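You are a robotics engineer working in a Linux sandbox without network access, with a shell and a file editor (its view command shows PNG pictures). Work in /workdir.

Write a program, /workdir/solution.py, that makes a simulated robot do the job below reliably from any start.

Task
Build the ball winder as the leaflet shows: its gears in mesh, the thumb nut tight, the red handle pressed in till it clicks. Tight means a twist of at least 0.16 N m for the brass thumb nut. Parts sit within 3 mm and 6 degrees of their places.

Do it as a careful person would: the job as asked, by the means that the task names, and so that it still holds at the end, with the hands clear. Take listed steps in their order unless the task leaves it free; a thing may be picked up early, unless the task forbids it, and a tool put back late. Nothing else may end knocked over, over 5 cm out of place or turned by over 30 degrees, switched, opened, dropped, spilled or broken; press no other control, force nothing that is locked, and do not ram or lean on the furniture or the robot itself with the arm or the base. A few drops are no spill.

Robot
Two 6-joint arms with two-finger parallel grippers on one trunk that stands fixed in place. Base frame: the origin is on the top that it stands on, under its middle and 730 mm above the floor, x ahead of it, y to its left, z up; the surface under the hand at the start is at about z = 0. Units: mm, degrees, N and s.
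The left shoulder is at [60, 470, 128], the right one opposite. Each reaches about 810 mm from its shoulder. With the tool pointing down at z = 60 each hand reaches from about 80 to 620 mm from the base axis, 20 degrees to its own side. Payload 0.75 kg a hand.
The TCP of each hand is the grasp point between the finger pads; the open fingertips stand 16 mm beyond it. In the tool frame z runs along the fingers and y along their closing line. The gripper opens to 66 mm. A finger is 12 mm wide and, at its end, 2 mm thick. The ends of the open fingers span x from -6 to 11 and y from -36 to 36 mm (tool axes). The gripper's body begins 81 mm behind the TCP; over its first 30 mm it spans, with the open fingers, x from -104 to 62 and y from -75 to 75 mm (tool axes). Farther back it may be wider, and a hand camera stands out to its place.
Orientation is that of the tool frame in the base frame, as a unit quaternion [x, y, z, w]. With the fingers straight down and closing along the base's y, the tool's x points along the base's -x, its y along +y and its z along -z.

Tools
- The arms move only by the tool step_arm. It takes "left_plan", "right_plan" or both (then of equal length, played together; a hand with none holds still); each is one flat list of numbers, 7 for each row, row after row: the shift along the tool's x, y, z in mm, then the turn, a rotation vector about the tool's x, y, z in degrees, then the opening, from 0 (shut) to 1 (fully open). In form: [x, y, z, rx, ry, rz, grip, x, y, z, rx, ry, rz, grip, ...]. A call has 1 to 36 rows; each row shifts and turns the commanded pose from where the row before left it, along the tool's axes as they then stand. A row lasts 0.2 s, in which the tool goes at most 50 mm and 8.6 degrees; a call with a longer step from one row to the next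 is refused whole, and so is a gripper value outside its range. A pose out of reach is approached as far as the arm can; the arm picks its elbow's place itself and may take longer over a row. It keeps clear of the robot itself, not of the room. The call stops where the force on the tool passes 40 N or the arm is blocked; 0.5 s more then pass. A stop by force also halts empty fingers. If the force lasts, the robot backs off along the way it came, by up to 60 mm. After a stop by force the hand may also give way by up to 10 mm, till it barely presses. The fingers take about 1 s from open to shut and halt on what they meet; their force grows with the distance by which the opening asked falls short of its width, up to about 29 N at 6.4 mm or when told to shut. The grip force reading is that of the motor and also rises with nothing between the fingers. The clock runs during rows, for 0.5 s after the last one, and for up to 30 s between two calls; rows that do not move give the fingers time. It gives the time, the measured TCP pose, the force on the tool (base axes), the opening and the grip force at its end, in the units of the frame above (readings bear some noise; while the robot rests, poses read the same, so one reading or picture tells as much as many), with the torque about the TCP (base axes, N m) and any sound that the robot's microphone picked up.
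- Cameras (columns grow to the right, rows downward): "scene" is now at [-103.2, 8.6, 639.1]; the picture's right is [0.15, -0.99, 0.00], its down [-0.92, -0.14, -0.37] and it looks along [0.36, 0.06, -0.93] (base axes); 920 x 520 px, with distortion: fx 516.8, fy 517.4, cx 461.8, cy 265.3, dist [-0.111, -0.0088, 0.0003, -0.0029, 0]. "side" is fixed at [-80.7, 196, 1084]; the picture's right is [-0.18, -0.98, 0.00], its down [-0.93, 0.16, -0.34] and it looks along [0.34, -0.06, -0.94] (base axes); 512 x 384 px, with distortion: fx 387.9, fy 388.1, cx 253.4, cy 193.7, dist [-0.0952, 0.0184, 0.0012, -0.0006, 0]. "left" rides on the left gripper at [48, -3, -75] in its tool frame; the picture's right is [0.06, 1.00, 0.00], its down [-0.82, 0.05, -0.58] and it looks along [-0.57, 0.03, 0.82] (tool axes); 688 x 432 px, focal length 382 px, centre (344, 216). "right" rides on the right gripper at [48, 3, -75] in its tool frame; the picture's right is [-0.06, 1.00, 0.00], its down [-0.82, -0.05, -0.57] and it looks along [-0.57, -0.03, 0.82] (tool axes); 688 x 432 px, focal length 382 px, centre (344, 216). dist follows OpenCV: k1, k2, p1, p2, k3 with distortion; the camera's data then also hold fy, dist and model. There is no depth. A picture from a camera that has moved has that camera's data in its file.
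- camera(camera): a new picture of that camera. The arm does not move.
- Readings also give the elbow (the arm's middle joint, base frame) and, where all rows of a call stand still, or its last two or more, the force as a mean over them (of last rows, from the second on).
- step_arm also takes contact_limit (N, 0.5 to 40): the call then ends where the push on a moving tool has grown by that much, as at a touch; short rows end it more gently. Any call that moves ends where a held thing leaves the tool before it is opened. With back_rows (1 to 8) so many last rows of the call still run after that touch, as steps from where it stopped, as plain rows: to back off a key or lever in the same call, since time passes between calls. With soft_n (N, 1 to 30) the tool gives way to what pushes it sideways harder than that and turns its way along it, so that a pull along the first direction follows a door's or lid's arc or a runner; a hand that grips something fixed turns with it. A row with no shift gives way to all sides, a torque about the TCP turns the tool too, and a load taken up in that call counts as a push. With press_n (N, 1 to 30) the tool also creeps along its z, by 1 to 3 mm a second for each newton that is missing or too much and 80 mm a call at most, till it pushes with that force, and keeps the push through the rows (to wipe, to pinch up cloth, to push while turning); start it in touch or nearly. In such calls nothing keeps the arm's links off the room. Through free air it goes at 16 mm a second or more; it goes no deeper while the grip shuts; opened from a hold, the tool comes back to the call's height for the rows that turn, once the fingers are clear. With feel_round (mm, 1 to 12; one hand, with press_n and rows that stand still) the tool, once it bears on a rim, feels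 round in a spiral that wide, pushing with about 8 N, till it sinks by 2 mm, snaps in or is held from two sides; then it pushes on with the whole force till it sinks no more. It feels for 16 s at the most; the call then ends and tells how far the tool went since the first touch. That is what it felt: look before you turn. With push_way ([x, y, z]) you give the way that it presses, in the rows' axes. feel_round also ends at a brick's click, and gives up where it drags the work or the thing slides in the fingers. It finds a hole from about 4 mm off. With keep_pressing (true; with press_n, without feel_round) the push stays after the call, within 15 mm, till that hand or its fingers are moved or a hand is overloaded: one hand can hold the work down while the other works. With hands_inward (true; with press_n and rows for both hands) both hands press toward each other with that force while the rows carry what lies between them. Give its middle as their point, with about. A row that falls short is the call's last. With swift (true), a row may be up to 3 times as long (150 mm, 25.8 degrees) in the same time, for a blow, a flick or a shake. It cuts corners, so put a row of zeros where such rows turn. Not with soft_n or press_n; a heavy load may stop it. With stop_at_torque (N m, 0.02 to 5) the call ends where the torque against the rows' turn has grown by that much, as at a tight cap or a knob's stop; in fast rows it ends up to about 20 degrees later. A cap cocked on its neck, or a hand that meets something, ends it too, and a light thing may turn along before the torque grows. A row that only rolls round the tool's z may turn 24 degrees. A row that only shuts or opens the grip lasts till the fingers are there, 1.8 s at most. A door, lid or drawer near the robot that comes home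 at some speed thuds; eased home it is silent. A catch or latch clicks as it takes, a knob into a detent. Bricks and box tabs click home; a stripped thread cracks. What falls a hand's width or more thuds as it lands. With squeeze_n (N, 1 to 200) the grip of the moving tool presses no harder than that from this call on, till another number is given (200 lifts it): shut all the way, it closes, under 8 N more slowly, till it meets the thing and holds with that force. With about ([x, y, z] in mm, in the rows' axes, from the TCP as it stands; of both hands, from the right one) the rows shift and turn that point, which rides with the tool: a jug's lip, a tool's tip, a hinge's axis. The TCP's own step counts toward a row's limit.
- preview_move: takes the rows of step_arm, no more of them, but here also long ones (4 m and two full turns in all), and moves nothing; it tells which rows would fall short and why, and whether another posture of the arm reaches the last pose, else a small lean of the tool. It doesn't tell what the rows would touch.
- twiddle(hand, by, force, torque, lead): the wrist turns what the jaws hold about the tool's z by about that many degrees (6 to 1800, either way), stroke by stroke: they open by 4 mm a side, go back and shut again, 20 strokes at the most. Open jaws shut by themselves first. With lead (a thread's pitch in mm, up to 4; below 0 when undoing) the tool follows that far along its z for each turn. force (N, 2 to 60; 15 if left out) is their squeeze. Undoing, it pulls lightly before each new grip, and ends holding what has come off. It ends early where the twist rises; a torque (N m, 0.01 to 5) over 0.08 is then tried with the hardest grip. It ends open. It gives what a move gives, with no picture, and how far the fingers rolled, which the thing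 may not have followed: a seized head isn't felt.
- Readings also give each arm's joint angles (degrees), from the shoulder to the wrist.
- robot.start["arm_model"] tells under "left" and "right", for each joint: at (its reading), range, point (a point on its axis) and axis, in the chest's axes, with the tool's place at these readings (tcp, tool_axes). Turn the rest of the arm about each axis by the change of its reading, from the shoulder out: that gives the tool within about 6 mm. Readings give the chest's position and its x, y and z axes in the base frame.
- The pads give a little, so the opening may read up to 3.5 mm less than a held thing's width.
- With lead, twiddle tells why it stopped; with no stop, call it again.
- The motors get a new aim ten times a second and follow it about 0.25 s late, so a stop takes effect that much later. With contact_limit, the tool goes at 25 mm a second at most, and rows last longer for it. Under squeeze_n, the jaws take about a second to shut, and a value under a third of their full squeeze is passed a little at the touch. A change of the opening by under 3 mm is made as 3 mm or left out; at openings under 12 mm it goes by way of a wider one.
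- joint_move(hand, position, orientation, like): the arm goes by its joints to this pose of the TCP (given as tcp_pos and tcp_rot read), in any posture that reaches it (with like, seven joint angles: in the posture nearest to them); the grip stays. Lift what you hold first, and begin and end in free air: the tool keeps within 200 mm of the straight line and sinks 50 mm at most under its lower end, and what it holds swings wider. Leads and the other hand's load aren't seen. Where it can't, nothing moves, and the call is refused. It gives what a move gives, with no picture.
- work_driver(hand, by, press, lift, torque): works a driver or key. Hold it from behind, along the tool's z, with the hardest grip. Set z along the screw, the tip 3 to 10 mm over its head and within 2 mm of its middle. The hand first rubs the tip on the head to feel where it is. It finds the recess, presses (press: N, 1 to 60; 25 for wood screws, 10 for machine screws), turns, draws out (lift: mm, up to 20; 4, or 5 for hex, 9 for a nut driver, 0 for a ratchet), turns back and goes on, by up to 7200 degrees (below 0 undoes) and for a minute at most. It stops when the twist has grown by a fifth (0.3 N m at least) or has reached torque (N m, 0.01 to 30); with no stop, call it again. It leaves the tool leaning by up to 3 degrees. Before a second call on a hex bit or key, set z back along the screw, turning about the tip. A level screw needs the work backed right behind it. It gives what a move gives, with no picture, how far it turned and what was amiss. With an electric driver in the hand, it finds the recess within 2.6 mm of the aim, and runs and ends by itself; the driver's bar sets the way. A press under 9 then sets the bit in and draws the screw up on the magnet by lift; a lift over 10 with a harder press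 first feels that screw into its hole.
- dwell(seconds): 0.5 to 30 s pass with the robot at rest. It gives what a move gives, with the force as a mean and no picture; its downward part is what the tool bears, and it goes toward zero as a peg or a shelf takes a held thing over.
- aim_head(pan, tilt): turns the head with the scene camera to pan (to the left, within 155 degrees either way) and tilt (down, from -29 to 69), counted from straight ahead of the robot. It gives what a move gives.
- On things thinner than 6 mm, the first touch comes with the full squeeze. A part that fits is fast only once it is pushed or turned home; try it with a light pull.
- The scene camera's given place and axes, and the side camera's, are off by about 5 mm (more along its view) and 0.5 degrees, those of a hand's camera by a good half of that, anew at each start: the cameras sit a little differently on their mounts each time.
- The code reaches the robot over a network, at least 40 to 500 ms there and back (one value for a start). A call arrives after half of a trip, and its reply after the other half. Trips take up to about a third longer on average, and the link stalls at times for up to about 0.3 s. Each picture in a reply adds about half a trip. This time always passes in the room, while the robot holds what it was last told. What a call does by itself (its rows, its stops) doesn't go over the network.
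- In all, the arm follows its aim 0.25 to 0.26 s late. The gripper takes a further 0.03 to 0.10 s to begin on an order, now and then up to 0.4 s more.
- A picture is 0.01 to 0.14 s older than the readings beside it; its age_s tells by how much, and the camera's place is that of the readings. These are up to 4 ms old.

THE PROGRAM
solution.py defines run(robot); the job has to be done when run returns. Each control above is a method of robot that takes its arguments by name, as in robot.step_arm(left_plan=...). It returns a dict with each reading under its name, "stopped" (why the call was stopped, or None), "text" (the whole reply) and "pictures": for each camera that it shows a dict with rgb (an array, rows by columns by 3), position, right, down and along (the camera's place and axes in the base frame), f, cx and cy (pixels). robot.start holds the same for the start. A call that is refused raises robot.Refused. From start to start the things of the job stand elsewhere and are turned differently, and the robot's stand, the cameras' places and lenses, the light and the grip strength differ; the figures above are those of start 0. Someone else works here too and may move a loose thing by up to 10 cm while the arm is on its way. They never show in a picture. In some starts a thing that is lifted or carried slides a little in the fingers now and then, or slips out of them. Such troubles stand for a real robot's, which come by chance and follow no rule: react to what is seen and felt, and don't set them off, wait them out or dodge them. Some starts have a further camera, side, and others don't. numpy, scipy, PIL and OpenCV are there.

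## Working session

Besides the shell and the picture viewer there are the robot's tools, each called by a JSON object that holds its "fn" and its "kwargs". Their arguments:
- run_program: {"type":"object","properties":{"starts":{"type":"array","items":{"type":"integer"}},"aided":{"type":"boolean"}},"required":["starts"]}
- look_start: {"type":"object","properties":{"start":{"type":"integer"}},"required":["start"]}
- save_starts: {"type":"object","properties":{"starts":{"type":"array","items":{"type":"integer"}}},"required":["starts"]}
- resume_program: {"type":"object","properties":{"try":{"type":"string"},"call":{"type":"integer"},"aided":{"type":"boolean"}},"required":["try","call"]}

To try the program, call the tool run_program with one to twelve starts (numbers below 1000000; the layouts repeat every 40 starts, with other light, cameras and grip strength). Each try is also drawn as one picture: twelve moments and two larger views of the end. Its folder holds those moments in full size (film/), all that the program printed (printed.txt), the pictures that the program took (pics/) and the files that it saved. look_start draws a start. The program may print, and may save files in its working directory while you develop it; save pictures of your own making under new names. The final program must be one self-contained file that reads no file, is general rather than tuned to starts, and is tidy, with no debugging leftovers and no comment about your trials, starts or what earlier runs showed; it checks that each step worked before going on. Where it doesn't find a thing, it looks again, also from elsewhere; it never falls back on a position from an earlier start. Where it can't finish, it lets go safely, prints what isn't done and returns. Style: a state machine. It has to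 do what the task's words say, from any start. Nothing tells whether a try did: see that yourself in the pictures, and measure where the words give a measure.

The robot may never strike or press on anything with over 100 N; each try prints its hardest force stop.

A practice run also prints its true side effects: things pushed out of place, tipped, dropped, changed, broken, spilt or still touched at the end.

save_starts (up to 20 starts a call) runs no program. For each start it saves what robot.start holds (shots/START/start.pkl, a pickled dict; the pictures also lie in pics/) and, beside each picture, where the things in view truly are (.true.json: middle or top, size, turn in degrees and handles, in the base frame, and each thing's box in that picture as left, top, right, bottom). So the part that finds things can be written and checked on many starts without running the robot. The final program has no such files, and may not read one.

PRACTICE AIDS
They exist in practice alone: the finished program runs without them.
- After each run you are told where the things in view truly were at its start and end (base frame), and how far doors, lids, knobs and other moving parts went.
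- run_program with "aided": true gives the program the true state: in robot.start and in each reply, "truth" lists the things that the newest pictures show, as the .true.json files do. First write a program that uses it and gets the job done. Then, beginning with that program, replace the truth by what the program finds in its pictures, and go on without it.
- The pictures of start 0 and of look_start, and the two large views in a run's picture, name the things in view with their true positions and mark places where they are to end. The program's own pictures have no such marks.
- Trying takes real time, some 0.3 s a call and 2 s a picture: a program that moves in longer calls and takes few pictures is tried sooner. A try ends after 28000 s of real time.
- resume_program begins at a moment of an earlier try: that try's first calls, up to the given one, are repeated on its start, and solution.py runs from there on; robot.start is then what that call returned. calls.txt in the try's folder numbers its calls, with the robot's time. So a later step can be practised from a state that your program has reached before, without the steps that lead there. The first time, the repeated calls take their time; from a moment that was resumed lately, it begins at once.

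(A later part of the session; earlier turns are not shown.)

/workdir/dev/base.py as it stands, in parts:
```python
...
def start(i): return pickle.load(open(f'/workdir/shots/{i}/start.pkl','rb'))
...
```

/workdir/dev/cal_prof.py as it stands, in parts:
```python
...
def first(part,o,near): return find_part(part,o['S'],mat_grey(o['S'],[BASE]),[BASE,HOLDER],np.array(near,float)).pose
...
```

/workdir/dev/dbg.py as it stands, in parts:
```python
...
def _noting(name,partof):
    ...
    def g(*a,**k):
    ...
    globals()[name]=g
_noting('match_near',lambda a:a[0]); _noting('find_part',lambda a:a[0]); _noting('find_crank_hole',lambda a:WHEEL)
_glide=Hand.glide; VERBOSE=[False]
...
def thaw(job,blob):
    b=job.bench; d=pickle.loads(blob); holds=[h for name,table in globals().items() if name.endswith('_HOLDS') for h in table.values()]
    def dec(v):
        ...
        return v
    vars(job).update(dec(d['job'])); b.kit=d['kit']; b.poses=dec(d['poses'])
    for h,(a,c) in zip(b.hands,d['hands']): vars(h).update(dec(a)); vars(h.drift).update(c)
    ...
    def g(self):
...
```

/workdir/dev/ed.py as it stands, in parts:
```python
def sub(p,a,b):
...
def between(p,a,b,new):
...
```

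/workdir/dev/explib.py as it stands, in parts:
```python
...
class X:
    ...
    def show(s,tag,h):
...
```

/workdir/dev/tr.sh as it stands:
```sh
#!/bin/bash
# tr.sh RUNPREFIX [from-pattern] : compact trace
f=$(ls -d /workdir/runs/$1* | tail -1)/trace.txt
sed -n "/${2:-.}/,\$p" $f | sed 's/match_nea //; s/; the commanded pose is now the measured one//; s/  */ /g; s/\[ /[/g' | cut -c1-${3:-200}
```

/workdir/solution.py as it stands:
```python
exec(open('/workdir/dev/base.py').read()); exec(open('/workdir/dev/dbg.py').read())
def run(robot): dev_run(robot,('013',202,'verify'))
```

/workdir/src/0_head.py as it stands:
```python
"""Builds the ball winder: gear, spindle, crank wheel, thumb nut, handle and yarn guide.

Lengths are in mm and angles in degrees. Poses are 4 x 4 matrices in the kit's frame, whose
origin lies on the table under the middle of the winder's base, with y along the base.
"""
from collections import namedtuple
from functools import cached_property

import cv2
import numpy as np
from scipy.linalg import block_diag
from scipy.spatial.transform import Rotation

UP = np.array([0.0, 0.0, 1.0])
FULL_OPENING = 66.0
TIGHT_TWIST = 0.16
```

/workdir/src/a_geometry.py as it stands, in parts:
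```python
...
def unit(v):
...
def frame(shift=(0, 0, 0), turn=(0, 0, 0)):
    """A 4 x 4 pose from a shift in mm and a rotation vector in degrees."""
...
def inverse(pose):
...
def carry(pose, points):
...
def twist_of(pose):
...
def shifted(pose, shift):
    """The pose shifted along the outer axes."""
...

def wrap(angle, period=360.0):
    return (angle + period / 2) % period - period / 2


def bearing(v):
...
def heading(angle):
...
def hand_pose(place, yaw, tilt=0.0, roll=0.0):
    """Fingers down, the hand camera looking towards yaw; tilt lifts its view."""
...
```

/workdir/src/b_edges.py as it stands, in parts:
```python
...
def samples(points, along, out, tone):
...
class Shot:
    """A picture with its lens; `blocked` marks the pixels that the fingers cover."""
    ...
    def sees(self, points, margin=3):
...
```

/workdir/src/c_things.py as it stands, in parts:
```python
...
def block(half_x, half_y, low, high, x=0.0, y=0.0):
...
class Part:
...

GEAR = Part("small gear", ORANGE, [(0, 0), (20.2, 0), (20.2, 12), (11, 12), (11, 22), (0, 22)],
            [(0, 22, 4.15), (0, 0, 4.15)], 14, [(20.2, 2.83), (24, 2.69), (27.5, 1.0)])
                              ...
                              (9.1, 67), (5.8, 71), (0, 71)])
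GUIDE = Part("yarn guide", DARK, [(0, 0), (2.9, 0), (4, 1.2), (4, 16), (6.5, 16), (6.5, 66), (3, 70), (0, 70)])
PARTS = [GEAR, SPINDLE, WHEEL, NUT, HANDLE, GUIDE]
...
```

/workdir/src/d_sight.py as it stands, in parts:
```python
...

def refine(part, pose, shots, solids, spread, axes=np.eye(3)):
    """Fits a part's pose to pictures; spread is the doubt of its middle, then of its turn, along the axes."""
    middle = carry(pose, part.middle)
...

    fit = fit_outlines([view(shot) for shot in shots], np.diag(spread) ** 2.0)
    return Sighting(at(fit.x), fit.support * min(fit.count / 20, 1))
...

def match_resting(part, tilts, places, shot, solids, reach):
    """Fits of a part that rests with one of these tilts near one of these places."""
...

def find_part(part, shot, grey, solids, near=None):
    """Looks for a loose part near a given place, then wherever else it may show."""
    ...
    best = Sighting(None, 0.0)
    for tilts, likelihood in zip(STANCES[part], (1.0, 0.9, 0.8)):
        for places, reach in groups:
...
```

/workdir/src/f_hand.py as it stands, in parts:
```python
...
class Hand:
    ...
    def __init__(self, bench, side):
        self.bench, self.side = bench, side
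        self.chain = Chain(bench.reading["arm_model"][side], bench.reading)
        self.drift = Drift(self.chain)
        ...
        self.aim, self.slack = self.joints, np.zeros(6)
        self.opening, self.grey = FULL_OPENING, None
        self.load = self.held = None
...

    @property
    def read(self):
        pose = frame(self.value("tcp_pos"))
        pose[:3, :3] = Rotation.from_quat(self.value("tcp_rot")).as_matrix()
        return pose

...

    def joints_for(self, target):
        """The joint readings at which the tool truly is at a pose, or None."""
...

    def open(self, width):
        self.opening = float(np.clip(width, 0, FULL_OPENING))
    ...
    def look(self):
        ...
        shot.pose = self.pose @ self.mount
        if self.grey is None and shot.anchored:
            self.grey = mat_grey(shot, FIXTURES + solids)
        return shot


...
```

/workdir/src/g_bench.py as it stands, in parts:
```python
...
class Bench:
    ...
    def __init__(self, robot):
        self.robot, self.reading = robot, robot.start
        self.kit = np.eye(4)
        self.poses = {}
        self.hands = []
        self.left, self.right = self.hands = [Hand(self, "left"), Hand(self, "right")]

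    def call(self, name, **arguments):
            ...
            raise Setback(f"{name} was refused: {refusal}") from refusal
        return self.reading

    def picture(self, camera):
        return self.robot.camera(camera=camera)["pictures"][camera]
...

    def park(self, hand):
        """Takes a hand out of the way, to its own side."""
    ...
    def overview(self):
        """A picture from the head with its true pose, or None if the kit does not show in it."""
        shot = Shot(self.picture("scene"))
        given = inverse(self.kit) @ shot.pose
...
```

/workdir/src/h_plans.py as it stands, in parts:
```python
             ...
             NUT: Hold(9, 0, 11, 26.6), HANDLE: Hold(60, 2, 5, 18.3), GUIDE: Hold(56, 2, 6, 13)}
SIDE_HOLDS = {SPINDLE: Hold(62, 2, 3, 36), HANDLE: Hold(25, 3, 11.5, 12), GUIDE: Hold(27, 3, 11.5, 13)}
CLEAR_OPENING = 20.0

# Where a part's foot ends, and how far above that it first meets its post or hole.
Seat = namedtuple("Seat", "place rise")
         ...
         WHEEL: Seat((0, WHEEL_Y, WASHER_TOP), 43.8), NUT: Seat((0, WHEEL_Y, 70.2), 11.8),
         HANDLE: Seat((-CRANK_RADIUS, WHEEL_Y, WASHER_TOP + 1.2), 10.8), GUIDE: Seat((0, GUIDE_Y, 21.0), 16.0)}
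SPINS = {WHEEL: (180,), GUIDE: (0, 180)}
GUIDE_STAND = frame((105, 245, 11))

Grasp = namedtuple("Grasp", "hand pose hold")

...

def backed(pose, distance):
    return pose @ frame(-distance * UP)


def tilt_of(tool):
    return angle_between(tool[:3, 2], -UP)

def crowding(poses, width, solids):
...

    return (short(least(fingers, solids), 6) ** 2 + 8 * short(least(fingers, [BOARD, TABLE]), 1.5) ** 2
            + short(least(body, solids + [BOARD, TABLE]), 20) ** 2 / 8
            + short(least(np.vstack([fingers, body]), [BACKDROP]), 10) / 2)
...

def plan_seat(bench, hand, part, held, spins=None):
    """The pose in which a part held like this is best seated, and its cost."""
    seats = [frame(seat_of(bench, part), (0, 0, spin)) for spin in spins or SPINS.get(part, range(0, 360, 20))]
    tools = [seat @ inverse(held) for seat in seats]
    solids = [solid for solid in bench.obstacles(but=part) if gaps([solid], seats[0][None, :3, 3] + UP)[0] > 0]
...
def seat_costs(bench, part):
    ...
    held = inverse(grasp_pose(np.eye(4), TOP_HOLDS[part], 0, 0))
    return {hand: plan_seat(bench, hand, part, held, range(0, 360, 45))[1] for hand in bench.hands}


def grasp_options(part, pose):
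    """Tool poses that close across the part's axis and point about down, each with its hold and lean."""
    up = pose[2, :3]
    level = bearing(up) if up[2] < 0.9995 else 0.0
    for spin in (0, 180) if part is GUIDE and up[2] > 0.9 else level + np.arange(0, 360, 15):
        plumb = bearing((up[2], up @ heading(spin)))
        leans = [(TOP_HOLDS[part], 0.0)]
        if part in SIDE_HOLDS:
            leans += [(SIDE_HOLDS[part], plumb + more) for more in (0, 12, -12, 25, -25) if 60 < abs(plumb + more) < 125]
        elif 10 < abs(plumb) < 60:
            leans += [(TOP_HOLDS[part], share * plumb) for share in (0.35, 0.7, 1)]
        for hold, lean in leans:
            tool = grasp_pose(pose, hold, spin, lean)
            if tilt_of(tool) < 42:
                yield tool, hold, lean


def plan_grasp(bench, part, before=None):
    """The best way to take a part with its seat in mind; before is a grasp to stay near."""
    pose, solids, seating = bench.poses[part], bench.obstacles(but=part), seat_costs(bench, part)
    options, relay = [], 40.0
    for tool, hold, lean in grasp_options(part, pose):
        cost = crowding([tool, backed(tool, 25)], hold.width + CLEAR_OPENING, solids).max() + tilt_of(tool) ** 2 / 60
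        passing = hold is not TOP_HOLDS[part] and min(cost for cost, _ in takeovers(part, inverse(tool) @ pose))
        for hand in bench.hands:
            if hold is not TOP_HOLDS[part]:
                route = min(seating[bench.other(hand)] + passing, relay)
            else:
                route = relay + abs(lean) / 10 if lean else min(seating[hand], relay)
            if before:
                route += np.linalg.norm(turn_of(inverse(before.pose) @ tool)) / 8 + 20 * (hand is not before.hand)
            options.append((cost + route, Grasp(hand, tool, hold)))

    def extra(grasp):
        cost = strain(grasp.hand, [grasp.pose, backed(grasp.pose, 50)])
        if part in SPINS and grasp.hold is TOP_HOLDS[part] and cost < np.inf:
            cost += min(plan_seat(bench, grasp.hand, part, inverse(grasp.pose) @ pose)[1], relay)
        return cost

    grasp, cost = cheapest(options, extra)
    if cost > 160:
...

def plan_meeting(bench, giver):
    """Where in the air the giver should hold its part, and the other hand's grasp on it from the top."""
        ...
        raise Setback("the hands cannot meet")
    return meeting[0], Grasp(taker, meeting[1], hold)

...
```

```bash
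cd /workdir && cat > /tmp/e1.py <<'EOF'
exec(open('/workdir/dev/ed.py').read())
sub('src/0_head.py','from functools import','from contextlib import suppress\nfrom functools import')
# guide with loop
sub('src/c_things.py','''GEAR = Part("small gear"''','''class LoopedPart(Part):
    """A turned part on a steel pin, with a wire loop on top in the plane of its x axis."""

    def __init__(self, name, tone, profile, pin, centre, radius, wire):
        super().__init__(name, tone, profile)
        along, across = np.radians(np.mgrid[-60:241:8, -90:91:15]).reshape(2, -1, 1)
        out = np.cos(along) * (1, 0, 0) + np.sin(along) * UP
        self.pin, self.normals = pin, np.cos(across) * out + np.sin(across) * (0, 1, 0)
        self.loop = centre * UP + radius * out + wire * self.normals
        self.solids.append(block(radius + wire, wire, self.height, centre + radius + wire))

    def outline(self, eye):
        edges, views = super().outline(eye), unit(eye - self.loop)
        edges[edges[:, 2] < self.pin, 9:] = ANY
        loop = samples(self.loop, unit(np.cross(self.normals, views)), self.normals, ANY)
        return np.vstack([edges, loop[np.abs(np.sum(self.normals * views, 1)) < 0.1]])


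GEAR = Part("small gear"''')
between('src/c_things.py','GUIDE = Part(','CRANK_RADIUS,','''GUIDE = LoopedPart("yarn guide", DARK, [(0, 0), (2.9, 0), (4, 1.2), (4, 16), (6.5, 16), (6.5, 66), (3, 70), (0, 70)],
                   15.5, 92.9, 9.55, 1.65)
PARTS = [GEAR, SPINDLE, WHEEL, NUT, HANDLE, GUIDE]
''')
sub('src/d_sight.py','spread, axes=np.eye(3)):\n    """Fits a part\'s pose','spread, axes=np.eye(3), reaches=(8, 5, 3, 2)):\n    """Fits a part\'s pose')
sub('src/d_sight.py','np.diag(spread) ** 2.0)','np.diag(spread) ** 2.0, reaches)')
sub('src/d_sight.py','''def match_resting(''','''def match_again(part, pose, others, shot, solids, reach, spread, axes=np.eye(3)):
    """Confirms a known pose, unless a fit farther off or near one of the other guesses is clearly better."""
    kept = refine(part, pose, [shot], solids, np.divide(spread, 2), axes, (4, 3, 2))
    found = match_near(part, [pose] + others, shot, solids, reach, spread, axes)
    return found if found.quality > kept.quality + 0.05 else kept


def match_resting(''')
between('src/d_sight.py','def find_part(','    for tilts, likelihood','''def find_part(part, shot, grey, solids, near=None, mounts=()):
    """Looks for a part in these upright poses, then lying near a given place, then wherever else it may show."""
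    mask = COLOURS[part](*tints(shot, grey))
    groups = [] if near is None else [([near], 12 + part.height / 5)]
    if part in (SPINDLE, GUIDE):
        groups.append((WORK_GRID[shot.sees(carry(inverse(shot.pose), WORK_GRID))], 30))
    else:
        groups += [([place], 8 + part.height / 5) for place in places_of(part, shot, mask)]
    best = Sighting(None, 0.0)
    if mounts:
        pose, quality = match_near(part, mounts, shot, solids, 2, (0.7, 0.7, 3, 1, 1, 5))
        best = Sighting(pose, 1.2 * quality * min(0.3 + coloured(part, pose, shot, mask, solids), 1))
''')
# hand
sub('src/f_hand.py','self.opening, self.grey = FULL_OPENING, None','self.opening, self.grey = FULL_OPENING, np.full(3, 4.6)')
sub('src/f_hand.py','''        if self.grey is None and shot.anchored:
            self.grey = mat_grey(shot, FIXTURES + solids)
''','''        grey = mat_grey(shot, FIXTURES + solids)
        self.grey = self.grey if grey is None else grey
''')
sub('src/f_hand.py','''    def open(self, width):''','''    def back_off(self, distance):
        """Draws the tool back along its axis, as far as the arm can."""
        try:
            self.glide(backed(self.pose, distance), step=14)
        except Setback:
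            self.play([np.eye(6)[2] * -distance / 4] * 4)
            self.aim, self.slack = self.joints, np.zeros(6)

    def open(self, width):''')
sub('src/a_geometry.py','''def wrap(''','''def backed(pose, distance):
    """The pose drawn back along its own z."""
    return pose @ frame(-distance * UP)


def wrap(''')
sub('src/h_plans.py','''def backed(pose, distance):
    return pose @ frame(-distance * UP)


''','')
# bench
sub('src/g_bench.py','''        self.poses = {}
        self.hands = []
''','''        self.poses, self.heard = {}, ""
''')
sub('src/g_bench.py','''        return self.reading

''','''        self.heard += str(self.reading.get("heard", ""))
        return self.reading

''')
# plans
between('src/h_plans.py','SIDE_HOLDS = ','# Where a part','''SIDE_HOLDS = {SPINDLE: [Hold(62, 2, 3, 36)],
              HANDLE: [Hold(25, 3, 11.5, 12), Hold(18, 3, 11.5, 12.4), Hold(33, 3, 11.5, 11.7), Hold(59, 3, 9, 18.3)],
              GUIDE: [Hold(27, 3, 11.5, 13), Hold(50, 3, 11.5, 13)]}
CLEAR_OPENING, NARROW_OPENING = 20.0, 11.0
# The cost of setting a part down on the way, to take it anew.
RELAY = 40.0

''')
sub('src/h_plans.py','''SPINS = {WHEEL: (180,), GUIDE: (0, 180)}
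''','')
sub('src/h_plans.py','"hand pose hold")','"hand pose hold opening")')
sub('src/h_plans.py','''    return (short(least(fingers, solids), 6) ** 2 + 8 * short(least(fingers, [BOARD, TABLE]), 1.5) ** 2
''','''    nearest = least(fingers, solids)
    return (short(nearest, 6) ** 2 + 20 * short(nearest, 1.5) ** 2 + 8 * short(least(fingers, [BOARD, TABLE]), 1.5) ** 2
''')
between('src/h_plans.py','def plan_seat(','    tools = [seat @','''def mounts_of(bench, part):
    """The upright poses in which a part may stand on its post or in its hole."""
    if part is HANDLE and WHEEL not in bench.poses:
        return []
    return [shifted(stance, seat_of(bench, part) + height * UP)
            for height in np.arange(0, SEATS[part].rise - 2, 6) for stance in stances(part, [0])]


def is_mounted(bench, part, pose):
    """Whether the part has entered its post or hole."""
    x, y, z = pose[:3, 3] - seat_of(bench, part)
    return np.hypot(x, y) < 4 and -6 < z < SEATS[part].rise - 1 and pose[2, 2] > 0.97


def plan_seat(bench, hand, part, held, step=20):
    """The pose in which a part held like this is best seated, and its cost."""
    seats = [frame(seat_of(bench, part), (0, 0, spin)) for spin in range(0, 360, 180 if part is GUIDE else step)]
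''')
sub('src/h_plans.py','held, range(0, 360, 45))[1]','held, 45)[1]')
between('src/h_plans.py','def grasp_options(','def plan_meeting(','''def grasp_options(part, pose):
    """Tool poses that close across the part's axis and point about down, each with its hold and lean."""
    up = pose[2, :3]
    level = bearing(up) if up[2] < 0.9995 else 0.0
    for spin in (0, 180) if part is GUIDE and up[2] > 0.9 else level + np.arange(0, 360, 15):
        plumb = bearing((up[2], up @ heading(spin)))
        leans = [(TOP_HOLDS[part], 0.0)]
        if part in SIDE_HOLDS:
            leans += [(hold, plumb + more) for hold in SIDE_HOLDS[part] for more in (0, 12, -12, 25, -25)
                      if 60 < abs(plumb + more) < 125]
        elif 10 < abs(plumb) < 60:
            leans += [(TOP_HOLDS[part], share * plumb) for share in (0.35, 0.7, 1)]
        for hold, lean in leans:
            tool = grasp_pose(pose, hold, spin, lean)
            if tilt_of(tool) < 42:
                yield tool, hold, lean


def plan_grasp(bench, part, before=None):
    """The best way to take a part with its seat in mind; before is a grasp to stay near."""
    pose, solids, seating = bench.poses[part], bench.obstacles(but=part), seat_costs(bench, part)
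    options = []
    for tool, hold, lean in grasp_options(part, pose):
        for room in (CLEAR_OPENING, NARROW_OPENING):
            cost = (crowding([tool, backed(tool, 25)], hold.width + room, solids).max()
                    + tilt_of(tool) ** 2 / 60 + (CLEAR_OPENING - room) / 2)
            if hold is TOP_HOLDS[part]:
                cost += abs(lean) / 2
            else:
                cost += SIDE_HOLDS[part].index(hold)
            for hand in bench.hands:
                change = 0 if before is None else (np.linalg.norm(twist_of(inverse(before.pose) @ tool)) / 4
                                                   + 20 * (hand is not before.hand))
                options.append((cost + change, Grasp(hand, tool, hold, hold.width + room)))

    def onward(grasp):
        cost, held = strain(grasp.hand, [grasp.pose, backed(grasp.pose, 50)]), inverse(grasp.pose) @ pose
        if cost == np.inf:
            return cost
        if grasp.hold is not TOP_HOLDS[part]:
            return cost + min(seating[bench.other(grasp.hand)] + takeovers(part, held)[0][0], RELAY)
        return cost + min(plan_seat(bench, grasp.hand, part, held)[1] if part is GUIDE else seating[grasp.hand], RELAY)

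    grasp, cost = cheapest(options, onward)
    if cost > 200:
        raise Setback(f"there is no way to grasp the {part.name}")
    return grasp


def takeovers(part, held):
    """The other hand's grasps from the top on a part held like this, in the part's frame; the cheapest first."""
    hold = TOP_HOLDS[part]
    spins = (0, 180) if part is GUIDE else bearing(held[1, :2]) + np.arange(0, 360, 45)
    tools = [grasp_pose(np.eye(4), hold, spin, 0) for spin in spins]
    apart = hold.z - carry(inverse(held), (3, 0, 11))[2]
    gap = [min(apart + 2, *(hand_gap(held @ backed(tool, distance), 40) for distance in (0, 25, 50))) for tool in tools]
    return sorted(((max(26 - least, 0) ** 2 / 4, tool) for least, tool in zip(gap, tools)), key=lambda pair: pair[0])


''')
sub('src/h_plans.py','Grasp(taker, meeting[1], hold)','Grasp(taker, meeting[1], hold, hold.width + CLEAR_OPENING + 6)')
EOF
python /tmp/e1.py
cat > src/i_job.py <<'EOF'
# ---------------------------------------------------------------- the job

HEAD_VIEWS = ((0, 67), (14, 62), (-14, 62))
MOST_SETBACKS, MOST_GRASPS = 9, 12


class Job:
    """The state machine: each state is a method that does one step and returns the next state."""

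    def __init__(self, robot):
        self.bench = Bench(robot)
        self.todo = list(PARTS)
        self.setbacks = self.grasps = 0
        self.calibrated = []
        self.grasp = self.seat = None

    @property
    def part(self):
        return self.todo[0]

    @property
    def hand(self):
        return self.grasp.hand

    @property
    def height(self):
        """How far the held part's foot is above its seat."""
        return (self.hand.pose @ self.hand.held)[2, 3] - self.seat[2, 3]

    def run(self, state=None):
        state = state or self.find_winder
        while state:
            try:
                state = state()
            except Setback as setback:
                print(f"Setback: {setback}.")
                self.setbacks += 1
                state = self.recover if self.setbacks <= MOST_SETBACKS and self.bench.placed else self.give_up

    # -- finding out where things are

    def find_winder(self):
        bench = self.bench
        for hand in bench.hands:
            x, _, z = hand.read[:3, 3]
            hand.glide(shifted(hand.read, (min(240 - x, 0), 0, max(250 - z, 0))), bench.parking(hand))
        for pan, tilt in HEAD_VIEWS:
            bench.call("aim_head", pan=pan, tilt=tilt)
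            kit = find_kit(Shot(bench.picture("scene")))
            if kit is not None:
                bench.kit, bench.placed = kit, True
                return self.survey
        raise Setback("the winder's base does not show")

    def survey(self):
        """Looks from the head for all the parts that are still to be fitted."""
        bench = self.bench
        for hand in bench.hands:
            bench.park(hand)
        for part in self.todo:
            bench.poses.pop(part, None)
        for pan, tilt in HEAD_VIEWS:
            shot = bench.overview(pan, tilt)
            grey = None if shot is None else mat_grey(shot, FIXTURES + bench.standing())
            if grey is not None:
                for part in self.todo:
                    if part not in bench.poses:
                        self.locate(part, shot, grey)
            if self.part in bench.poses:
                return self.choose
        return self.search

    def locate(self, part, shot, grey, near=None):
        """Notes where a part is if the picture shows it, and tells whether it does."""
        bench = self.bench
        mounts = [GUIDE_STAND] * (part is GUIDE) + mounts_of(bench, part) * (part is self.part and self.grasps > 0)
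        seen = find_part(part, shot, grey, FIXTURES + bench.standing(but=part), near, mounts)
        if seen.quality > 0.45:
            bench.poses[part] = seen.pose
        return seen.quality > 0.45

    def search(self):
        """Looks for the next part with the hands' cameras, all over the board."""
        bench = self.bench
        for hand in bench.hands:
            bench.park(bench.other(hand))
            self.calibrate(hand)
            hand.opening = FULL_OPENING
            for x, y, yaw in ((90, 60, 180), (0, 60, 0), (90, 60, 0), (90, 230, 0), (0, 230, 0), (90, 230, 180)):
                view = hand_pose((x, hand.sense * y, 220), yaw - hand.sense * 25 * (yaw > 0))
                if hand.joints_for(view) is not None:
                    bench.travel(hand, view)
                    shot = hand.look()
                    if self.locate(self.part, shot, hand.grey):
                        return self.choose
        raise Setback(f"the {self.part.name} is nowhere to be seen")

    def choose(self):
        """Picks the hand and the grasp for the next part."""
        self.grasps += 1
        if self.grasps > MOST_GRASPS:
            return self.give_up
        bench, part = self.bench, self.part
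        self.grasp = plan_grasp(bench, part)
        bench.park(bench.other(self.hand))
        self.calibrate(self.hand)
        return self.approach

    def calibrate(self, hand):
        """Teaches a hand, from three views of the base, where it and its camera truly are."""
        if hand in self.calibrated:
            return
        level, mounts = 165 if SPINDLE in self.todo else 190, []
        hand.opening = FULL_OPENING
        for y, yaw in ((75, -80), (30, -10), (0, -150)):
            self.bench.travel(hand, hand_pose((0, hand.sense * y, level), hand.sense * yaw))
            if not mounts or mounts[-1].quality < 0.5:
                mounts.append(hand.find_mount())
                hand.mount = max(mounts, key=lambda sighting: sighting.quality).pose
            hand.look()
        self.calibrated.append(hand)

    def inspect(self, hand, part):
        """Looks at the small gear or the wheel from near by, to know how its teeth and its hole stand."""
        bench, solids = self.bench, self.bench.standing(but=part) + POSTS
        if part is GEAR:
            views = [hand_pose((0, WHEEL_Y + 10, 125), 90), hand_pose((0, WHEEL_Y + 35, 125), 90, 15)]
        else:
            views = [hand_pose((0, WHEEL_Y, 150) + way * heading(yaw), yaw) for yaw in (-90 * hand.sense, 0, 180) for way in (-32,)]
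        for view in views:
            if hand.joints_for(view) is None:
                continue
            bench.travel(hand, view)
            shot = hand.look()
            seen = match_near(part, mounts_of(bench, part)[:3], shot, solids, 2, (0.7, 0.7, 0.5, 0.5, 0.5, 8))
            if part is WHEEL and seen.quality > 0.35:
                seen = find_crank_hole(seen.pose, shot, solids)
            if seen.quality > 0.25:
                bench.poses[part] = seen.pose
                return True
        return False

    # -- taking a part

    def approach(self):
        """Comes down over the part in two steps, looking at it at each."""
        bench, hand, part = self.bench, self.hand, self.part
        for distance in (80 if part is GUIDE else 55, 22):
            hand.opening, before = self.grasp.opening, self.grasp
            if distance > 22:
                bench.travel(hand, backed(before.pose, distance))
            else:
                hand.glide(backed(before.pose, distance))
                hand.settle(backed(before.pose, distance), across=2, along=4, tries=2)
            shot, pose = hand.look(), bench.poses[part]
            solids = FIXTURES + bench.standing(but=part)
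            seen = match_again(part, pose, [], shot, solids, 6, doubt_at_rest(part, pose))
            bench.poses[part] = seen.pose
            if seen.quality < 0.55 and not self.locate(part, shot, hand.grey, pose[:3, 3]) and seen.quality < 0.4:
                raise Setback(f"the {part.name} is not where it was")
            self.grasp = plan_grasp(bench, part, before)
            change = twist_of(inverse(before.pose) @ self.grasp.pose)
            if self.hand is not hand or np.linalg.norm(change[:3]) > distance / 2 or np.linalg.norm(change[3:]) > distance:
                hand.back_off(max(55 - distance, 10))
                return self.choose
        return self.take

    def take(self):
        bench, hand, part = self.bench, self.hand, self.part
        hand.opening = self.grasp.opening
        hand.glide(backed(self.grasp.pose, 22))
        if hand.glide(self.grasp.pose, step=8):
            raise Setback(f"the fingers met something at the {part.name}")
        hand.settle(self.grasp.pose, across=1.2, along=1.6)
        pose = bench.poses[part]
        self.close(self.grasp, pose)
        del bench.poses[part]
        if is_mounted(bench, part, pose):
            self.seat = frame(seat_of(bench, part), bearing(pose[:3, 0]) * UP)
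            return self.fitting
        hand.glide(shifted(hand.pose, 30 * UP), step=12)
        self.check_load(hand)
        return self.route

    def close(self, grasp, pose):
        hand = grasp.hand
        hand.open(0)
        if not -5 < hand.width - grasp.hold.width < 3:
            raise Setback(f"the fingers missed the {self.part.name}")
        hand.load, hand.held = self.part, inverse(hand.pose) @ pose
        hand.held[1, 3] -= carry(hand.held, grasp.hold.z * UP)[1]

    def check_load(self, hand):
        """Measures how the part lies in the fingers, in which it may have slid or turned."""
        part = hand.load
        if not hand.holds:
            raise Setback(f"the {part.name} slipped out")
        shot, pinch = hand.look(), carry(hand.held, self.grasp.hold.z * UP)
        turned = [hand.pose @ frame(pinch, (0, angle, 0)) @ shifted(hand.held, -pinch) for angle in (-25, -12, 12, 25)]
        seen = match_again(part, hand.pose @ hand.held, turned, shot, FIXTURES + self.bench.standing(), 6,
                           (2, 0.7, 2, 1.5, 4, 4), hand.pose[:3, :3])
        if seen.quality < 0.3:
            raise Setback(f"the {part.name} does not show in the fingers")
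        hand.held = inverse(hand.pose) @ seen.pose
        return shot

    def route(self):
        """Decides whether the held part goes to its seat, to the other hand or back on the mat."""
        bench, hand, part = self.bench, self.hand, self.part
        if self.grasp.hold is not TOP_HOLDS[part]:
            passes = takeovers(part, hand.held)[0][0] < 30 and seat_costs(bench, part)[bench.other(hand)] < RELAY
            return self.hand_over if passes else self.set_down
        self.seat, cost = plan_seat(bench, hand, part, hand.held)
        return self.align if cost < RELAY else self.set_down

    def hand_over(self):
        bench, giver, part = self.bench, self.hand, self.part
        self.calibrate(bench.other(giver))
        bench.park(bench.other(giver))
        offer, grasp = plan_meeting(bench, giver)
        taker, seen_as = grasp.hand, inverse(offer @ giver.held) @ grasp.pose
        bench.travel(giver, offer)
        self.check_load(giver)
        pose, taker.opening = giver.pose @ giver.held, grasp.opening
        bench.travel(taker, backed(pose @ seen_as, 70))
        for distance in (45, 22):
            taker.glide(backed(pose @ seen_as, distance))
            taker.settle(backed(pose @ seen_as, distance), across=2, along=4, tries=2)
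            pose, quality = match_near(part, [pose], taker.look(), bench.beside(taker), 12, (4, 4, 4, 3, 3, 3))
            if quality < 0.35 or not giver.holds:
                raise Setback(f"the {taker.side} hand does not see the {part.name}")
        taker.glide(pose @ seen_as, step=8)
        taker.settle(pose @ seen_as, across=1.0, along=2)
        self.close(grasp, pose)
        self.grasp, giver.load = grasp, None
        giver.open(giver.width + CLEAR_OPENING + 6)
        giver.back_off(60)
        giver.glide(shifted(giver.pose, (0, 70 * giver.sense, 0)))
        bench.park(giver)
        self.check_load(taker)
        return self.route

    def set_down(self):
        bench, hand = self.bench, self.hand
        tool = plan_rest(bench, hand)
        bench.travel(hand, shifted(tool, 25 * UP))
        hand.glide(shifted(tool, -UP), step=8)
        hand.settle(shifted(tool, -UP), across=3, along=2, tries=2)
        self.let_go()
        return self.survey

    def let_go(self):
        hand, part = self.hand, self.part
        self.bench.poses[part], hand.load = hand.pose @ hand.held, None
        hand.open(hand.width + CLEAR_OPENING)
        hand.back_off(75 if part is GUIDE else 45)

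    # -- fitting a part

    @property
    def fitting(self):
        return {NUT: self.screw, HANDLE: self.press, GUIDE: self.press}.get(self.part, self.lower)

    def tool_at(self, height, turn=0.0):
        return self.seat @ frame(height * UP, turn * UP) @ inverse(self.hand.held)

    def align(self):
        """Brings the part's foot just over its post or hole."""
        bench, hand, rise = self.bench, self.hand, SEATS[self.part].rise
        if self.part is WHEEL:
            self.seat = meshed(self.seat, bench.poses[GEAR])
        bench.travel(hand, self.tool_at(rise + 18))
        self.follow_hole(self.check_load(hand))
        hand.glide(self.tool_at(rise + 6), step=8)
        self.follow_hole(self.check_load(hand))
        hand.settle(self.tool_at(rise + 4), hand.held[:3, 3], across=0.7, along=3)
        return self.enter

    def follow_hole(self, shot):
        """Keeps the handle's seat on the wheel's hole, which turns with the wheel."""
        if self.part is not HANDLE:
            return
        bench, solids = self.bench, self.bench.standing(but=WHEEL) + self.bench.loads()
        pose = bench.poses[WHEEL]
        guesses = [pose @ frame(turn=angle * UP) for angle in (0, -4, 4)]
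        seen = match_near(WHEEL, guesses, shot, solids, 2, (1, 1, 0.5, 0.5, 0.5, 4))
        if seen.quality > 0.4:
            bench.poses[WHEEL] = find_crank_hole(seen.pose, shot, solids).pose
            self.seat[:3, 3] = seat_of(bench, HANDLE)

    def enter(self):
        """Starts the part on its post or in its hole, feeling for it where it bears on the rim."""
        hand, rise = self.hand, SEATS[self.part].rise
        self.bench.heard = ""
        hand.glide(self.tool_at(rise - 6), step=3)
        for _ in range(0 if self.part is NUT else 3):
            if self.height > rise - 3:
                hand.glide(self.tool_at(self.height - 3), step=1.5)
        self.check_load(hand)
        if self.height > rise - 2.5:
            hand.push(6, feel_round=4)
            self.check_load(hand)
        if self.height > rise - 2.5 or not is_mounted(self.bench, self.part, hand.pose @ hand.held):
            raise Setback(f"the {self.part.name} does not go in")
        return self.fitting

    def lower(self):
        """Lets a gear down its post; where its teeth land on its neighbour's, it is turned until they mesh."""
        hand, turn = self.hand, 0
        hand.glide(self.tool_at(6), step=6)
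        for wider in (0, 3, -3, 8, -8, 20, -20, 40, -40, 0):
            if self.height < 9:
                break
            turn = wider
            hand.glide(self.tool_at(self.height - 6, turn))
        for _ in range(3):
            if self.height > 1:
                hand.glide(self.tool_at(max(self.height - 8, -2), turn), step=6)
        self.check_load(hand)
        if self.height > 4:
            raise Setback(f"the {self.part.name} does not go down its post")
        return self.release

    def screw(self):
        """Runs the nut down, stroke by stroke, until it bears."""
        hand, heights = self.hand, [self.height]
        if tilt_of(hand.pose) > 4 or np.linalg.norm(hand.held[:2, 3]) > 2.5:
            heights = [self.regrip()]
        while len(heights) < 24:
            pace = 8 if heights[-1] < 4 else 20
            bears = hand.roll(room_to_roll(self.bench, hand, 1), pace, stop_at_torque=0.12) or hand.value("torque")[2] > 0.17
            heights.append(self.regrip())
            if bears and heights[-1] < 3.2:
                return self.tighten
        raise Setback("the thumb nut does not run down")

    def regrip(self):
        """Lets the nut go, turns the hand back and takes the nut again where it now shows."""
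        bench, hand, hold = self.bench, self.hand, self.grasp.hold
        pose = shifted(self.seat, self.height * UP)
        hand.load = None
        hand.open(hold.width + 12)
        hand.roll(room_to_roll(bench, hand, -1), 22)
        seen = match_near(NUT, [pose], hand.look(), FIXTURES + bench.standing(), 4, (0.5, 0.5, 3, 1, 1, 1))
        if seen.quality < 0.3:
            raise Setback("the thumb nut does not show on its post")
        pose[2, 3] = seen.pose[2, 3]
        tool = grasp_pose(frame(pose[:3, 3]), hold, bearing(-hand.pose[:3, 0]), 0)
        hand.settle(shifted(tool, -0.5 * UP), across=1.3, along=2, tries=4)
        self.close(self.grasp, pose)
        return pose[2, 3] - self.seat[2, 3]

    def tighten(self):
        """Twists the nut in small steps until the wrist feels enough, its own friction allowed for."""
        hand, best = self.hand, 0.0
        for _ in range(4):
            for _ in range(12):
                hand.roll(5, 2.6)
                best = max(best, hand.value("torque")[2])
                if best > TIGHT_TWIST + 0.17:
                    return self.release
            self.regrip()
        if best < TIGHT_TWIST + 0.09:
            raise Setback("the thumb nut does not come tight")
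        return self.release

    def press(self):
        """Pushes the guide home, or the handle until it clicks."""
        hand, part = self.hand, self.part
        hand.glide(self.tool_at(0), step=4)
        for force in (8, 14, 20, 26, 30):
            clicked = "snap" in self.bench.heard or "click" in self.bench.heard
            if clicked or (part is GUIDE and force > 8 and self.height < 1):
                break
            hand.push(force, 8, push_way=(-hand.pose[2, :3]).tolist())
            self.check_load(hand)
        if self.height > 3.5:
            raise Setback(f"the {part.name} does not go home")
        return self.release

    def release(self):
        self.let_go()
        return self.verify

    def verify(self):
        """Looks whether the part stayed in its seat, and notes what the next part needs."""
        bench, hand, part = self.bench, self.hand, self.part
        solids, pose = FIXTURES + POSTS + bench.standing(but=part), bench.poses[part]
        seen = match_again(part, pose, [shifted(pose, 12 * UP)], hand.look(), solids, 4, (1, 1, 4, 2, 2, 4))
        if seen.quality < 0.25 or not is_mounted(bench, part, seen.pose) or seen.pose[2, 3] > self.seat[2, 3] + 6:
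            raise Setback(f"the {part.name} is not in its seat")
        bench.poses[part] = frame(self.seat[:3, 3], bearing(seen.pose[:3, 0]) * UP)
        del self.todo[0]
        self.setbacks = self.grasps = 0
        if part in (SPINDLE, NUT):
            self.inspect(hand, GEAR if part is SPINDLE else WHEEL)
        return self.survey if self.todo else self.finish

    # -- setbacks and ends

    def recover(self):
        """Frees the hands; a part that is still held is tried again, or set down to be taken anew."""
        bench = self.bench
        for hand in bench.hands:
            if not hand.holds:
                hand.load = None
                if not bench.parked(hand):
                    hand.open(max(hand.opening, hand.width + NARROW_OPENING))
                    hand.back_off(45)
        if not any(hand.load for hand in bench.hands):
            return self.survey if self.todo else self.finish
        hand, part = self.hand, self.part
        pose = hand.pose @ hand.held
        if part is NUT and is_mounted(bench, part, pose):
            self.let_go()
            return self.survey
        above = pose[:3, 3] - seat_of(bench, part)
        if np.hypot(above[0], above[1]) < 15:
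            hand.glide(shifted(hand.pose, max(SEATS[part].rise + 18 - above[2], 0) * UP), step=8)
        bench.park(bench.other(hand))
        if self.setbacks % 3 == 0 and self.grasp.hold not in (TOP_HOLDS[HANDLE], TOP_HOLDS[GUIDE]):
            return self.set_down
        self.check_load(hand)
        return self.route

    def give_up(self):
        """Puts down what is held, takes the hands away and tells what is left undone."""
        for hand in self.bench.hands:
            with suppress(Setback):
                if hand.holds:
                    self.let_go() if is_mounted(self.bench, self.part, hand.pose @ hand.held) else self.set_down()
            with suppress(Setback):
                hand.open(max(hand.opening, hand.width + NARROW_OPENING))
                self.bench.park(hand)
        print("Not done:", ", ".join(part.name for part in self.todo) or "taking the hands away")

    def finish(self):
        for hand in self.bench.hands:
            self.bench.park(hand)
        print("The ball winder is built.")


def meshed(wheel, gear):
    """The wheel's pose turned by less than half a tooth so that its teeth fall between the gear's."""
    towards = bearing(gear[:3, 3] - wheel[:3, 3])
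    tooth = (bearing(gear[:3, 0]) - towards - 180) * GEAR.teeth / 360
    spin = towards + (0.5 - tooth) * 360 / WHEEL.teeth
    return wheel @ frame(turn=wrap(spin - bearing(wheel[:3, 0]), 360 / WHEEL.teeth) * UP)


def run(robot):
    Job(robot).run()
EOF
cat > /tmp/e2.py <<'EOF'
exec(open('/workdir/dev/ed.py').read())
sub('src/f_hand.py','''        self.bench, self.side = bench, side
''','''        self.bench, self.side, self.sense = bench, side, 1 if side == "left" else -1
''')
sub('src/f_hand.py','''    def joints_for(''','''    @property
    def holds(self):
        return self.load is not None and self.width > 5

    def joints_for(''')
sub('src/g_bench.py','self.kit = np.eye(4)','self.kit, self.placed = np.eye(4), False')
between('src/g_bench.py','    def park(self','        shot = Shot(self.picture("scene"))','''    def parked(self, hand):
        return np.linalg.norm(hand.pose[:3, 3] - self.parking(hand)[:3, 3]) < 40

    def park(self, hand):
        """Takes a hand out of the way, to its own side."""
        if not self.parked(hand):
            self.travel(hand, self.parking(hand))

    def overview(self, pan, tilt):
        """A picture from the head with its true pose, or None if the kit does not show in it."""
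        if np.abs(np.subtract(self.reading["head pan, tilt"], (pan, tilt))).max() > 2:
            self.call("aim_head", pan=pan, tilt=tilt)
''')
sub('dev/dbg.py',"_noting('match_near',lambda a:a[0]);","_noting('match_near',lambda a:a[0]); _noting('match_again',lambda a:a[0]);")
sub('dev/dbg.py',"holds=[h for name,table in globals().items() if name.endswith('_HOLDS') for h in table.values()]","holds=list(TOP_HOLDS.values())+sum(SIDE_HOLDS.values(),[])")
sub('dev/dbg.py',"b.kit=d['kit'];","b.kit=d['kit']; b.placed=True;")
sub('dev/tr.sh',"s/match_nea //;","s/match_nea //; s/match_aga //;")
EOF
python /tmp/e2.py
cat > dev/t_plan.py <<'EOF'
exec(open('/workdir/dev/base.py').read())
class R:
    Refused=Exception
    def __init__(s,i): s.start=start(i)
    def camera(s,camera): return dict(pictures={camera:s.start['pictures'][camera]})
for i in eval(sys.argv[1]):
    b=Bench(R(i)); S=Shot(b.picture('scene')); b.kit=find_kit(S); S=b.overview(*b.reading['head pan, tilt']); grey=mat_grey(S,FIXTURES)
    row=f'{i:2d}'; t=time.time()
    for p in PARTS:
        s=find_part(p,S,grey,FIXTURES+b.standing(),None,[GUIDE_STAND]*(p is GUIDE)); b.poses[p]=s.pose; row+=f' {s.quality:.2f}'
    row+=f' g{np.linalg.norm(s.pose[:3,3]-GUIDE_STAND[:3,3]):.0f}'; b.poses[GUIDE]=GUIDE_STAND
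    for p in PARTS:
        try: g=plan_grasp(b,p)
        except Setback as e: row+=f' | {e}'; continue
        held=inverse(g.pose)@b.poses[p]; c=crowding([g.pose],g.opening,b.obstacles(but=p))[0]; del b.poses[p]
        row+=f' |{g.hand.side[0]} t{tilt_of(g.pose):.0f} c{c:.0f}'+(' narrow' if g.opening-g.hold.width<15 else '')
        g.hand.load,g.hand.held,hand=p,held,g.hand
        if g.hold is not TOP_HOLDS[p]:
            row+=f' z{g.hold.z}'
            if seat_costs(b,p)[b.other(hand)]>=40 or takeovers(p,held)[0][0]>=30: row+=' RELAY'; plan_rest(b,hand); hand=None
            else: tool,g2=plan_meeting(b,hand); row+=f' meet{tilt_of(tool):.0f}/{tilt_of(g2.pose):.0f}'; held=inverse(g2.pose)@tool@held; hand=g2.hand
        if hand:
            seat,cost=plan_seat(b,hand,p,held); row+=f' s{cost:.0f}'
            if cost>=40: row+=' RELAY'; plan_rest(b,g.hand)
        g.hand.load=None; b.poses[p]=frame(seat_of(b,p),(0,0,180*(p is WHEEL)))
    print(row,f'{time.time()-t:.0f}s',flush=True)
EOF
(python dev/t_plan.py "range(0,40,2)" > /tmp/p0.txt 2>&1 &  python dev/t_plan.py "range(1,40,2)" > /tmp/p1.txt 2>&1; wait); sort -n /tmp/p0.txt /tmp/p1.txt
```

```text
 0 0.77 0.64 0.82 0.93 0.92 0.97 g1 |r t0 c0 s2 |l t0 c0 s0 |r t0 c0 s0 |r t0 c0 s0 |l t12 c0 z33 meet44/30 s2 |l t0 c0 s14 7s
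 1 0.69 0.73 0.71 0.84 0.94 0.86 g1 |l t0 c0 s0 |l t0 c0 s0 |r t0 c0 s0 |r t0 c0 s0 |l t12 c2 z25 meet42/30 s1 |l t0 c0 s14 5s
 2 0.66 0.70 0.73 0.92 0.75 0.89 g0 |l t0 c0 s0 |l t0 c0 s0 |r t0 c0 s0 |l t0 c0 s4 |r t0 c0 z25 meet50/45 s4 |l t0 c0 s14 7s
 3 0.76 0.76 0.83 0.85 0.92 0.84 g1 |l t0 c0 s0 |l t0 c0 s0 |r t0 c0 s0 |r t0 c0 s0 |l t12 c0 z25 meet41/45 s1 |l t0 c0 s14 3s
 4 0.67 0.73 0.79 0.83 0.91 0.93 g1 |r t0 c0 s1 |l t0 c0 s0 |r t0 c0 s0 |l t0 c0 s4 |l t0 c20 z25 meet40/45 s1 |l t0 c0 s15 6s
 5 0.73 0.73 0.82 0.95 0.93 0.90 g1 |l t0 c0 s0 |l t0 c0 s0 |r t0 c0 s0 |l t0 c0 s4 |l t12 c0 z33 meet45/30 s1 |l t0 c0 s14 4s
 6 0.66 0.67 0.82 0.93 0.76 0.86 g1 |l t0 c0 s0 |l t0 c0 s0 |r t0 c0 s0 |r t0 c0 s0 |l t0 c4 z59 RELAY |l t0 c0 s14 8s
 7 0.72 0.67 0.73 0.87 0.65 0.99 g1 |l t0 c0 s0 |l t0 c0 s0 |r t0 c0 s0 |r t0 c0 s0 |l t15 c27 narrow z33 meet37/45 s0 |l t0 c0 s14 8s
 8 0.70 0.76 0.81 0.89 0.84 0.83 g0 |l t0 c0 s0 |l t0 c0 s0 |r t0 c0 s0 |r t0 c0 s0 |l t0 c0 z25 meet42/45 s1 |l t0 c0 s14 4s
 9 0.68 0.69 0.84 0.70 0.86 0.86 g1 |l t0 c0 s0 |l t0 c0 s0 |r t0 c0 s0 |r t0 c2 s0 |l t0 c7 z25 meet36/45 s7 |l t0 c0 s14 11s
10 0.79 0.74 0.82 0.46 0.89 0.80 g0 |l t0 c0 s1 |l t0 c0 s2 |r t0 c0 s0 |l t7 c1 s12 |l t0 c62 narrow z18 meet42/45 s0 |l t0 c0 s15 17s
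11 0.79 0.72 0.78 0.92 0.92 0.92 g0 |l t0 c0 s0 |l t0 c0 s0 |r t0 c0 s0 |r t0 c0 s0 |l t12 c0 narrow z25 meet44/30 s1 |l t0 c0 s14 8s
12 0.71 0.76 0.84 0.92 0.90 0.93 g4 |l t0 c0 s0 |l t0 c0 s0 |r t0 c0 s0 |r t0 c0 s0 |l t12 c1 z25 meet46/30 s3 |l t0 c0 s14 5s
13 0.73 0.70 0.82 0.73 0.86 0.89 g1 |l t0 c0 s0 |l t0 c0 s0 |r t0 c0 s0 |r t0 c1 s0 |l t0 c7 z25 meet39/45 s5 |l t0 c0 s15 8s
14 0.67 0.69 0.79 0.75 0.93 0.86 g4 |l t0 c0 s0 |l t0 c0 s0 |r t0 c0 s0 |r t0 c2 s0 |r t0 c0 z25 meet42/45 s5 |l t0 c0 s14 8s
15 0.65 0.67 0.73 0.45 0.82 0.91 g1 |l t0 c0 s0 |l t0 c0 s0 |r t8 c0 s0 | there is no way to grasp the thumb nut |l t15 c29 z18 meet40/45 s1 |l t0 c0 s14 8s
16 0.69 0.68 0.79 0.90 0.85 0.85 g1 |l t0 c0 s0 |l t0 c0 s0 |r t0 c0 s0 |r t0 c0 s0 |l t0 c0 z25 meet40/45 s0 |l t0 c0 s14 8s
17 0.71 0.70 0.79 0.90 0.75 0.93 g1 |l t0 c0 s0 |l t0 c0 s0 |r t0 c0 s0 |r t0 c0 s0 |l t15 c136 narrow z25 meet41/45 s0 |l t0 c0 s14 9s
18 0.58 0.71 0.81 0.87 0.77 0.94 g0 |r t0 c2 s8 |l t0 c0 s0 |r t0 c0 s0 |r t0 c0 s0 |l t15 c0 narrow z59 RELAY |l t0 c0 s14 9s
19 0.70 0.75 0.82 0.88 0.87 0.83 g1 |r t0 c0 s2 |l t0 c0 s0 |r t0 c0 s0 |r t0 c0 s0 |l t0 c0 z25 meet41/45 s1 |l t0 c0 s14 4s
20 0.75 0.72 0.80 0.88 0.92 0.86 g0 |l t0 c0 s0 |l t0 c0 s0 |r t0 c0 s0 |r t0 c0 s0 |l t0 c0 z25 meet42/45 s14 |l t0 c0 s14 10s
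21 0.68 0.68 0.79 0.46 0.88 0.91 g1 |l t0 c0 s0 |l t0 c0 s0 |r t0 c0 s0 |r t0 c1 s0 |l t0 c0 z33 meet41/45 s0 |l t0 c0 s14 9s
22 0.70 0.75 0.72 0.67 0.82 1.01 g0 |l t0 c0 s0 |l t0 c0 s1 |r t0 c0 s0 |l t0 c1 sinf RELAY |l t12 c11 z33 meet53/45 s0 |l t0 c0 s15 6s
23 0.73 0.77 0.82 0.92 0.87 0.92 g1 |r t0 c0 s1 |l t0 c0 s0 |r t0 c0 s0 |r t0 c0 s0 |l t0 c0 z25 meet42/45 s1 |l t0 c0 s14 4s
24 0.68 0.74 0.81 0.88 0.92 0.96 g1 |l t0 c0 s0 |l t0 c0 s1 |r t0 c0 s0 |r t0 c0 s0 |r t12 c14 z33 meet43/45 s12 |l t0 c0 s15 7s
25 0.75 0.63 0.75 0.90 0.88 0.98 g0 |r t0 c0 s0 |l t0 c0 s1 |r t8 c0 s0 |r t0 c0 s0 |l t0 c0 z33 meet47/30 s0 |l t0 c0 s14 20s
26 0.74 0.70 0.80 0.92 0.85 0.88 g0 |l t0 c0 s0 |l t0 c0 s0 |r t0 c0 s0 |l t0 c0 s5 |l t12 c1 z25 meet56/45 s0 |l t0 c0 s14 9s
27 0.68 0.70 0.77 0.52 0.93 0.83 g1 |l t0 c0 s0 |l t0 c0 s0 |r t0 c0 s0 |l t0 c0 s5 |l t0 c0 z25 meet43/45 s1 |l t0 c0 s14 8s
28 0.74 0.74 0.76 0.90 0.92 0.87 g3 |l t0 c0 s0 |l t0 c0 s0 |r t0 c0 s0 |r t0 c0 s0 |l t14 c11 z25 meet43/30 s1 |l t0 c0 s14 6s
29 0.72 0.72 0.81 0.84 0.78 0.88 g4 |l t0 c0 s0 |l t0 c0 s0 |r t0 c0 s0 |r t0 c0 s0 |r t0 c0 z33 meet37/45 s4 |l t0 c0 s14 7s
30 0.78 0.76 0.83 0.89 0.75 1.00 g0 |r t0 c0 s1 |l t0 c0 s0 |r t0 c0 s0 |r t0 c0 s0 |l t0 c0 z25 meet49/30 s1 |l t0 c0 s14 4s
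31 0.75 0.76 0.82 0.90 0.93 0.87 g2 |l t0 c1 s0 |l t0 c0 s2 |r t0 c0 s0 |r t0 c0 s0 |l t19 c4 z18 meet38/30 s0 |l t0 c0 s15 5s
32 0.61 0.67 0.74 0.90 0.86 0.87 g0 |l t0 c0 s9 |l t0 c0 s0 |r t9 c0 s0 |l t0 c0 s3 |l t0 c3 z59 RELAY |l t0 c0 s14 8s
33 0.74 0.74 0.80 0.88 0.88 0.89 g1 |l t0 c0 s0 |l t0 c0 s0 |r t0 c0 s0 |r t0 c0 s0 |l t0 c6 narrow z25 meet48/30 s0 |l t0 c0 s14 4s
34 0.75 0.69 0.80 0.82 0.87 0.88 g1 |l t0 c0 s0 |l t0 c0 s0 |r t0 c0 s0 |r t0 c0 s0 |l t19 c12 z18 meet44/30 s1 |l t0 c0 s14 8s
35 0.77 0.75 0.83 0.90 0.81 0.87 g0 |l t0 c0 s0 |l t0 c0 s0 |r t0 c0 s0 |l t0 c10 s3 |l t12 c4 z25 meet54/45 s0 |l t0 c0 s14 4s
36 0.72 0.74 0.79 0.72 0.89 0.77 g0 |l t0 c0 s0 |l t0 c0 s0 |r t0 c0 s0 |l t0 c1 s3 |l t0 c0 narrow z25 meet38/45 s1 |l t0 c0 s14 16s
37 0.60 0.68 0.82 0.90 0.86 0.91 g0 |r t0 c1 s10 |l t0 c0 s0 |r t0 c0 s0 |r t0 c0 s0 |l t0 c4 z33 meet48/30 s0 |l t0 c0 s14 8s
38 0.68 0.76 0.80 0.87 0.75 0.84 g0 |l t0 c0 s1 |l t0 c0 s2 |r t0 c0 s0 |r t0 c0 s0 |l t25 c0 narrow z33 meet49/60 s0 |l t0 c0 s15 5s
39 0.74 0.68 0.80 0.70 0.83 0.93 g0 |r t0 c0 s1 |l t0 c0 s0 |r t0 c0 s0 |l t0 c1 s4 |l t12 c0 z25 meet53/60 s1 |l t0 c0 s14 8s
```

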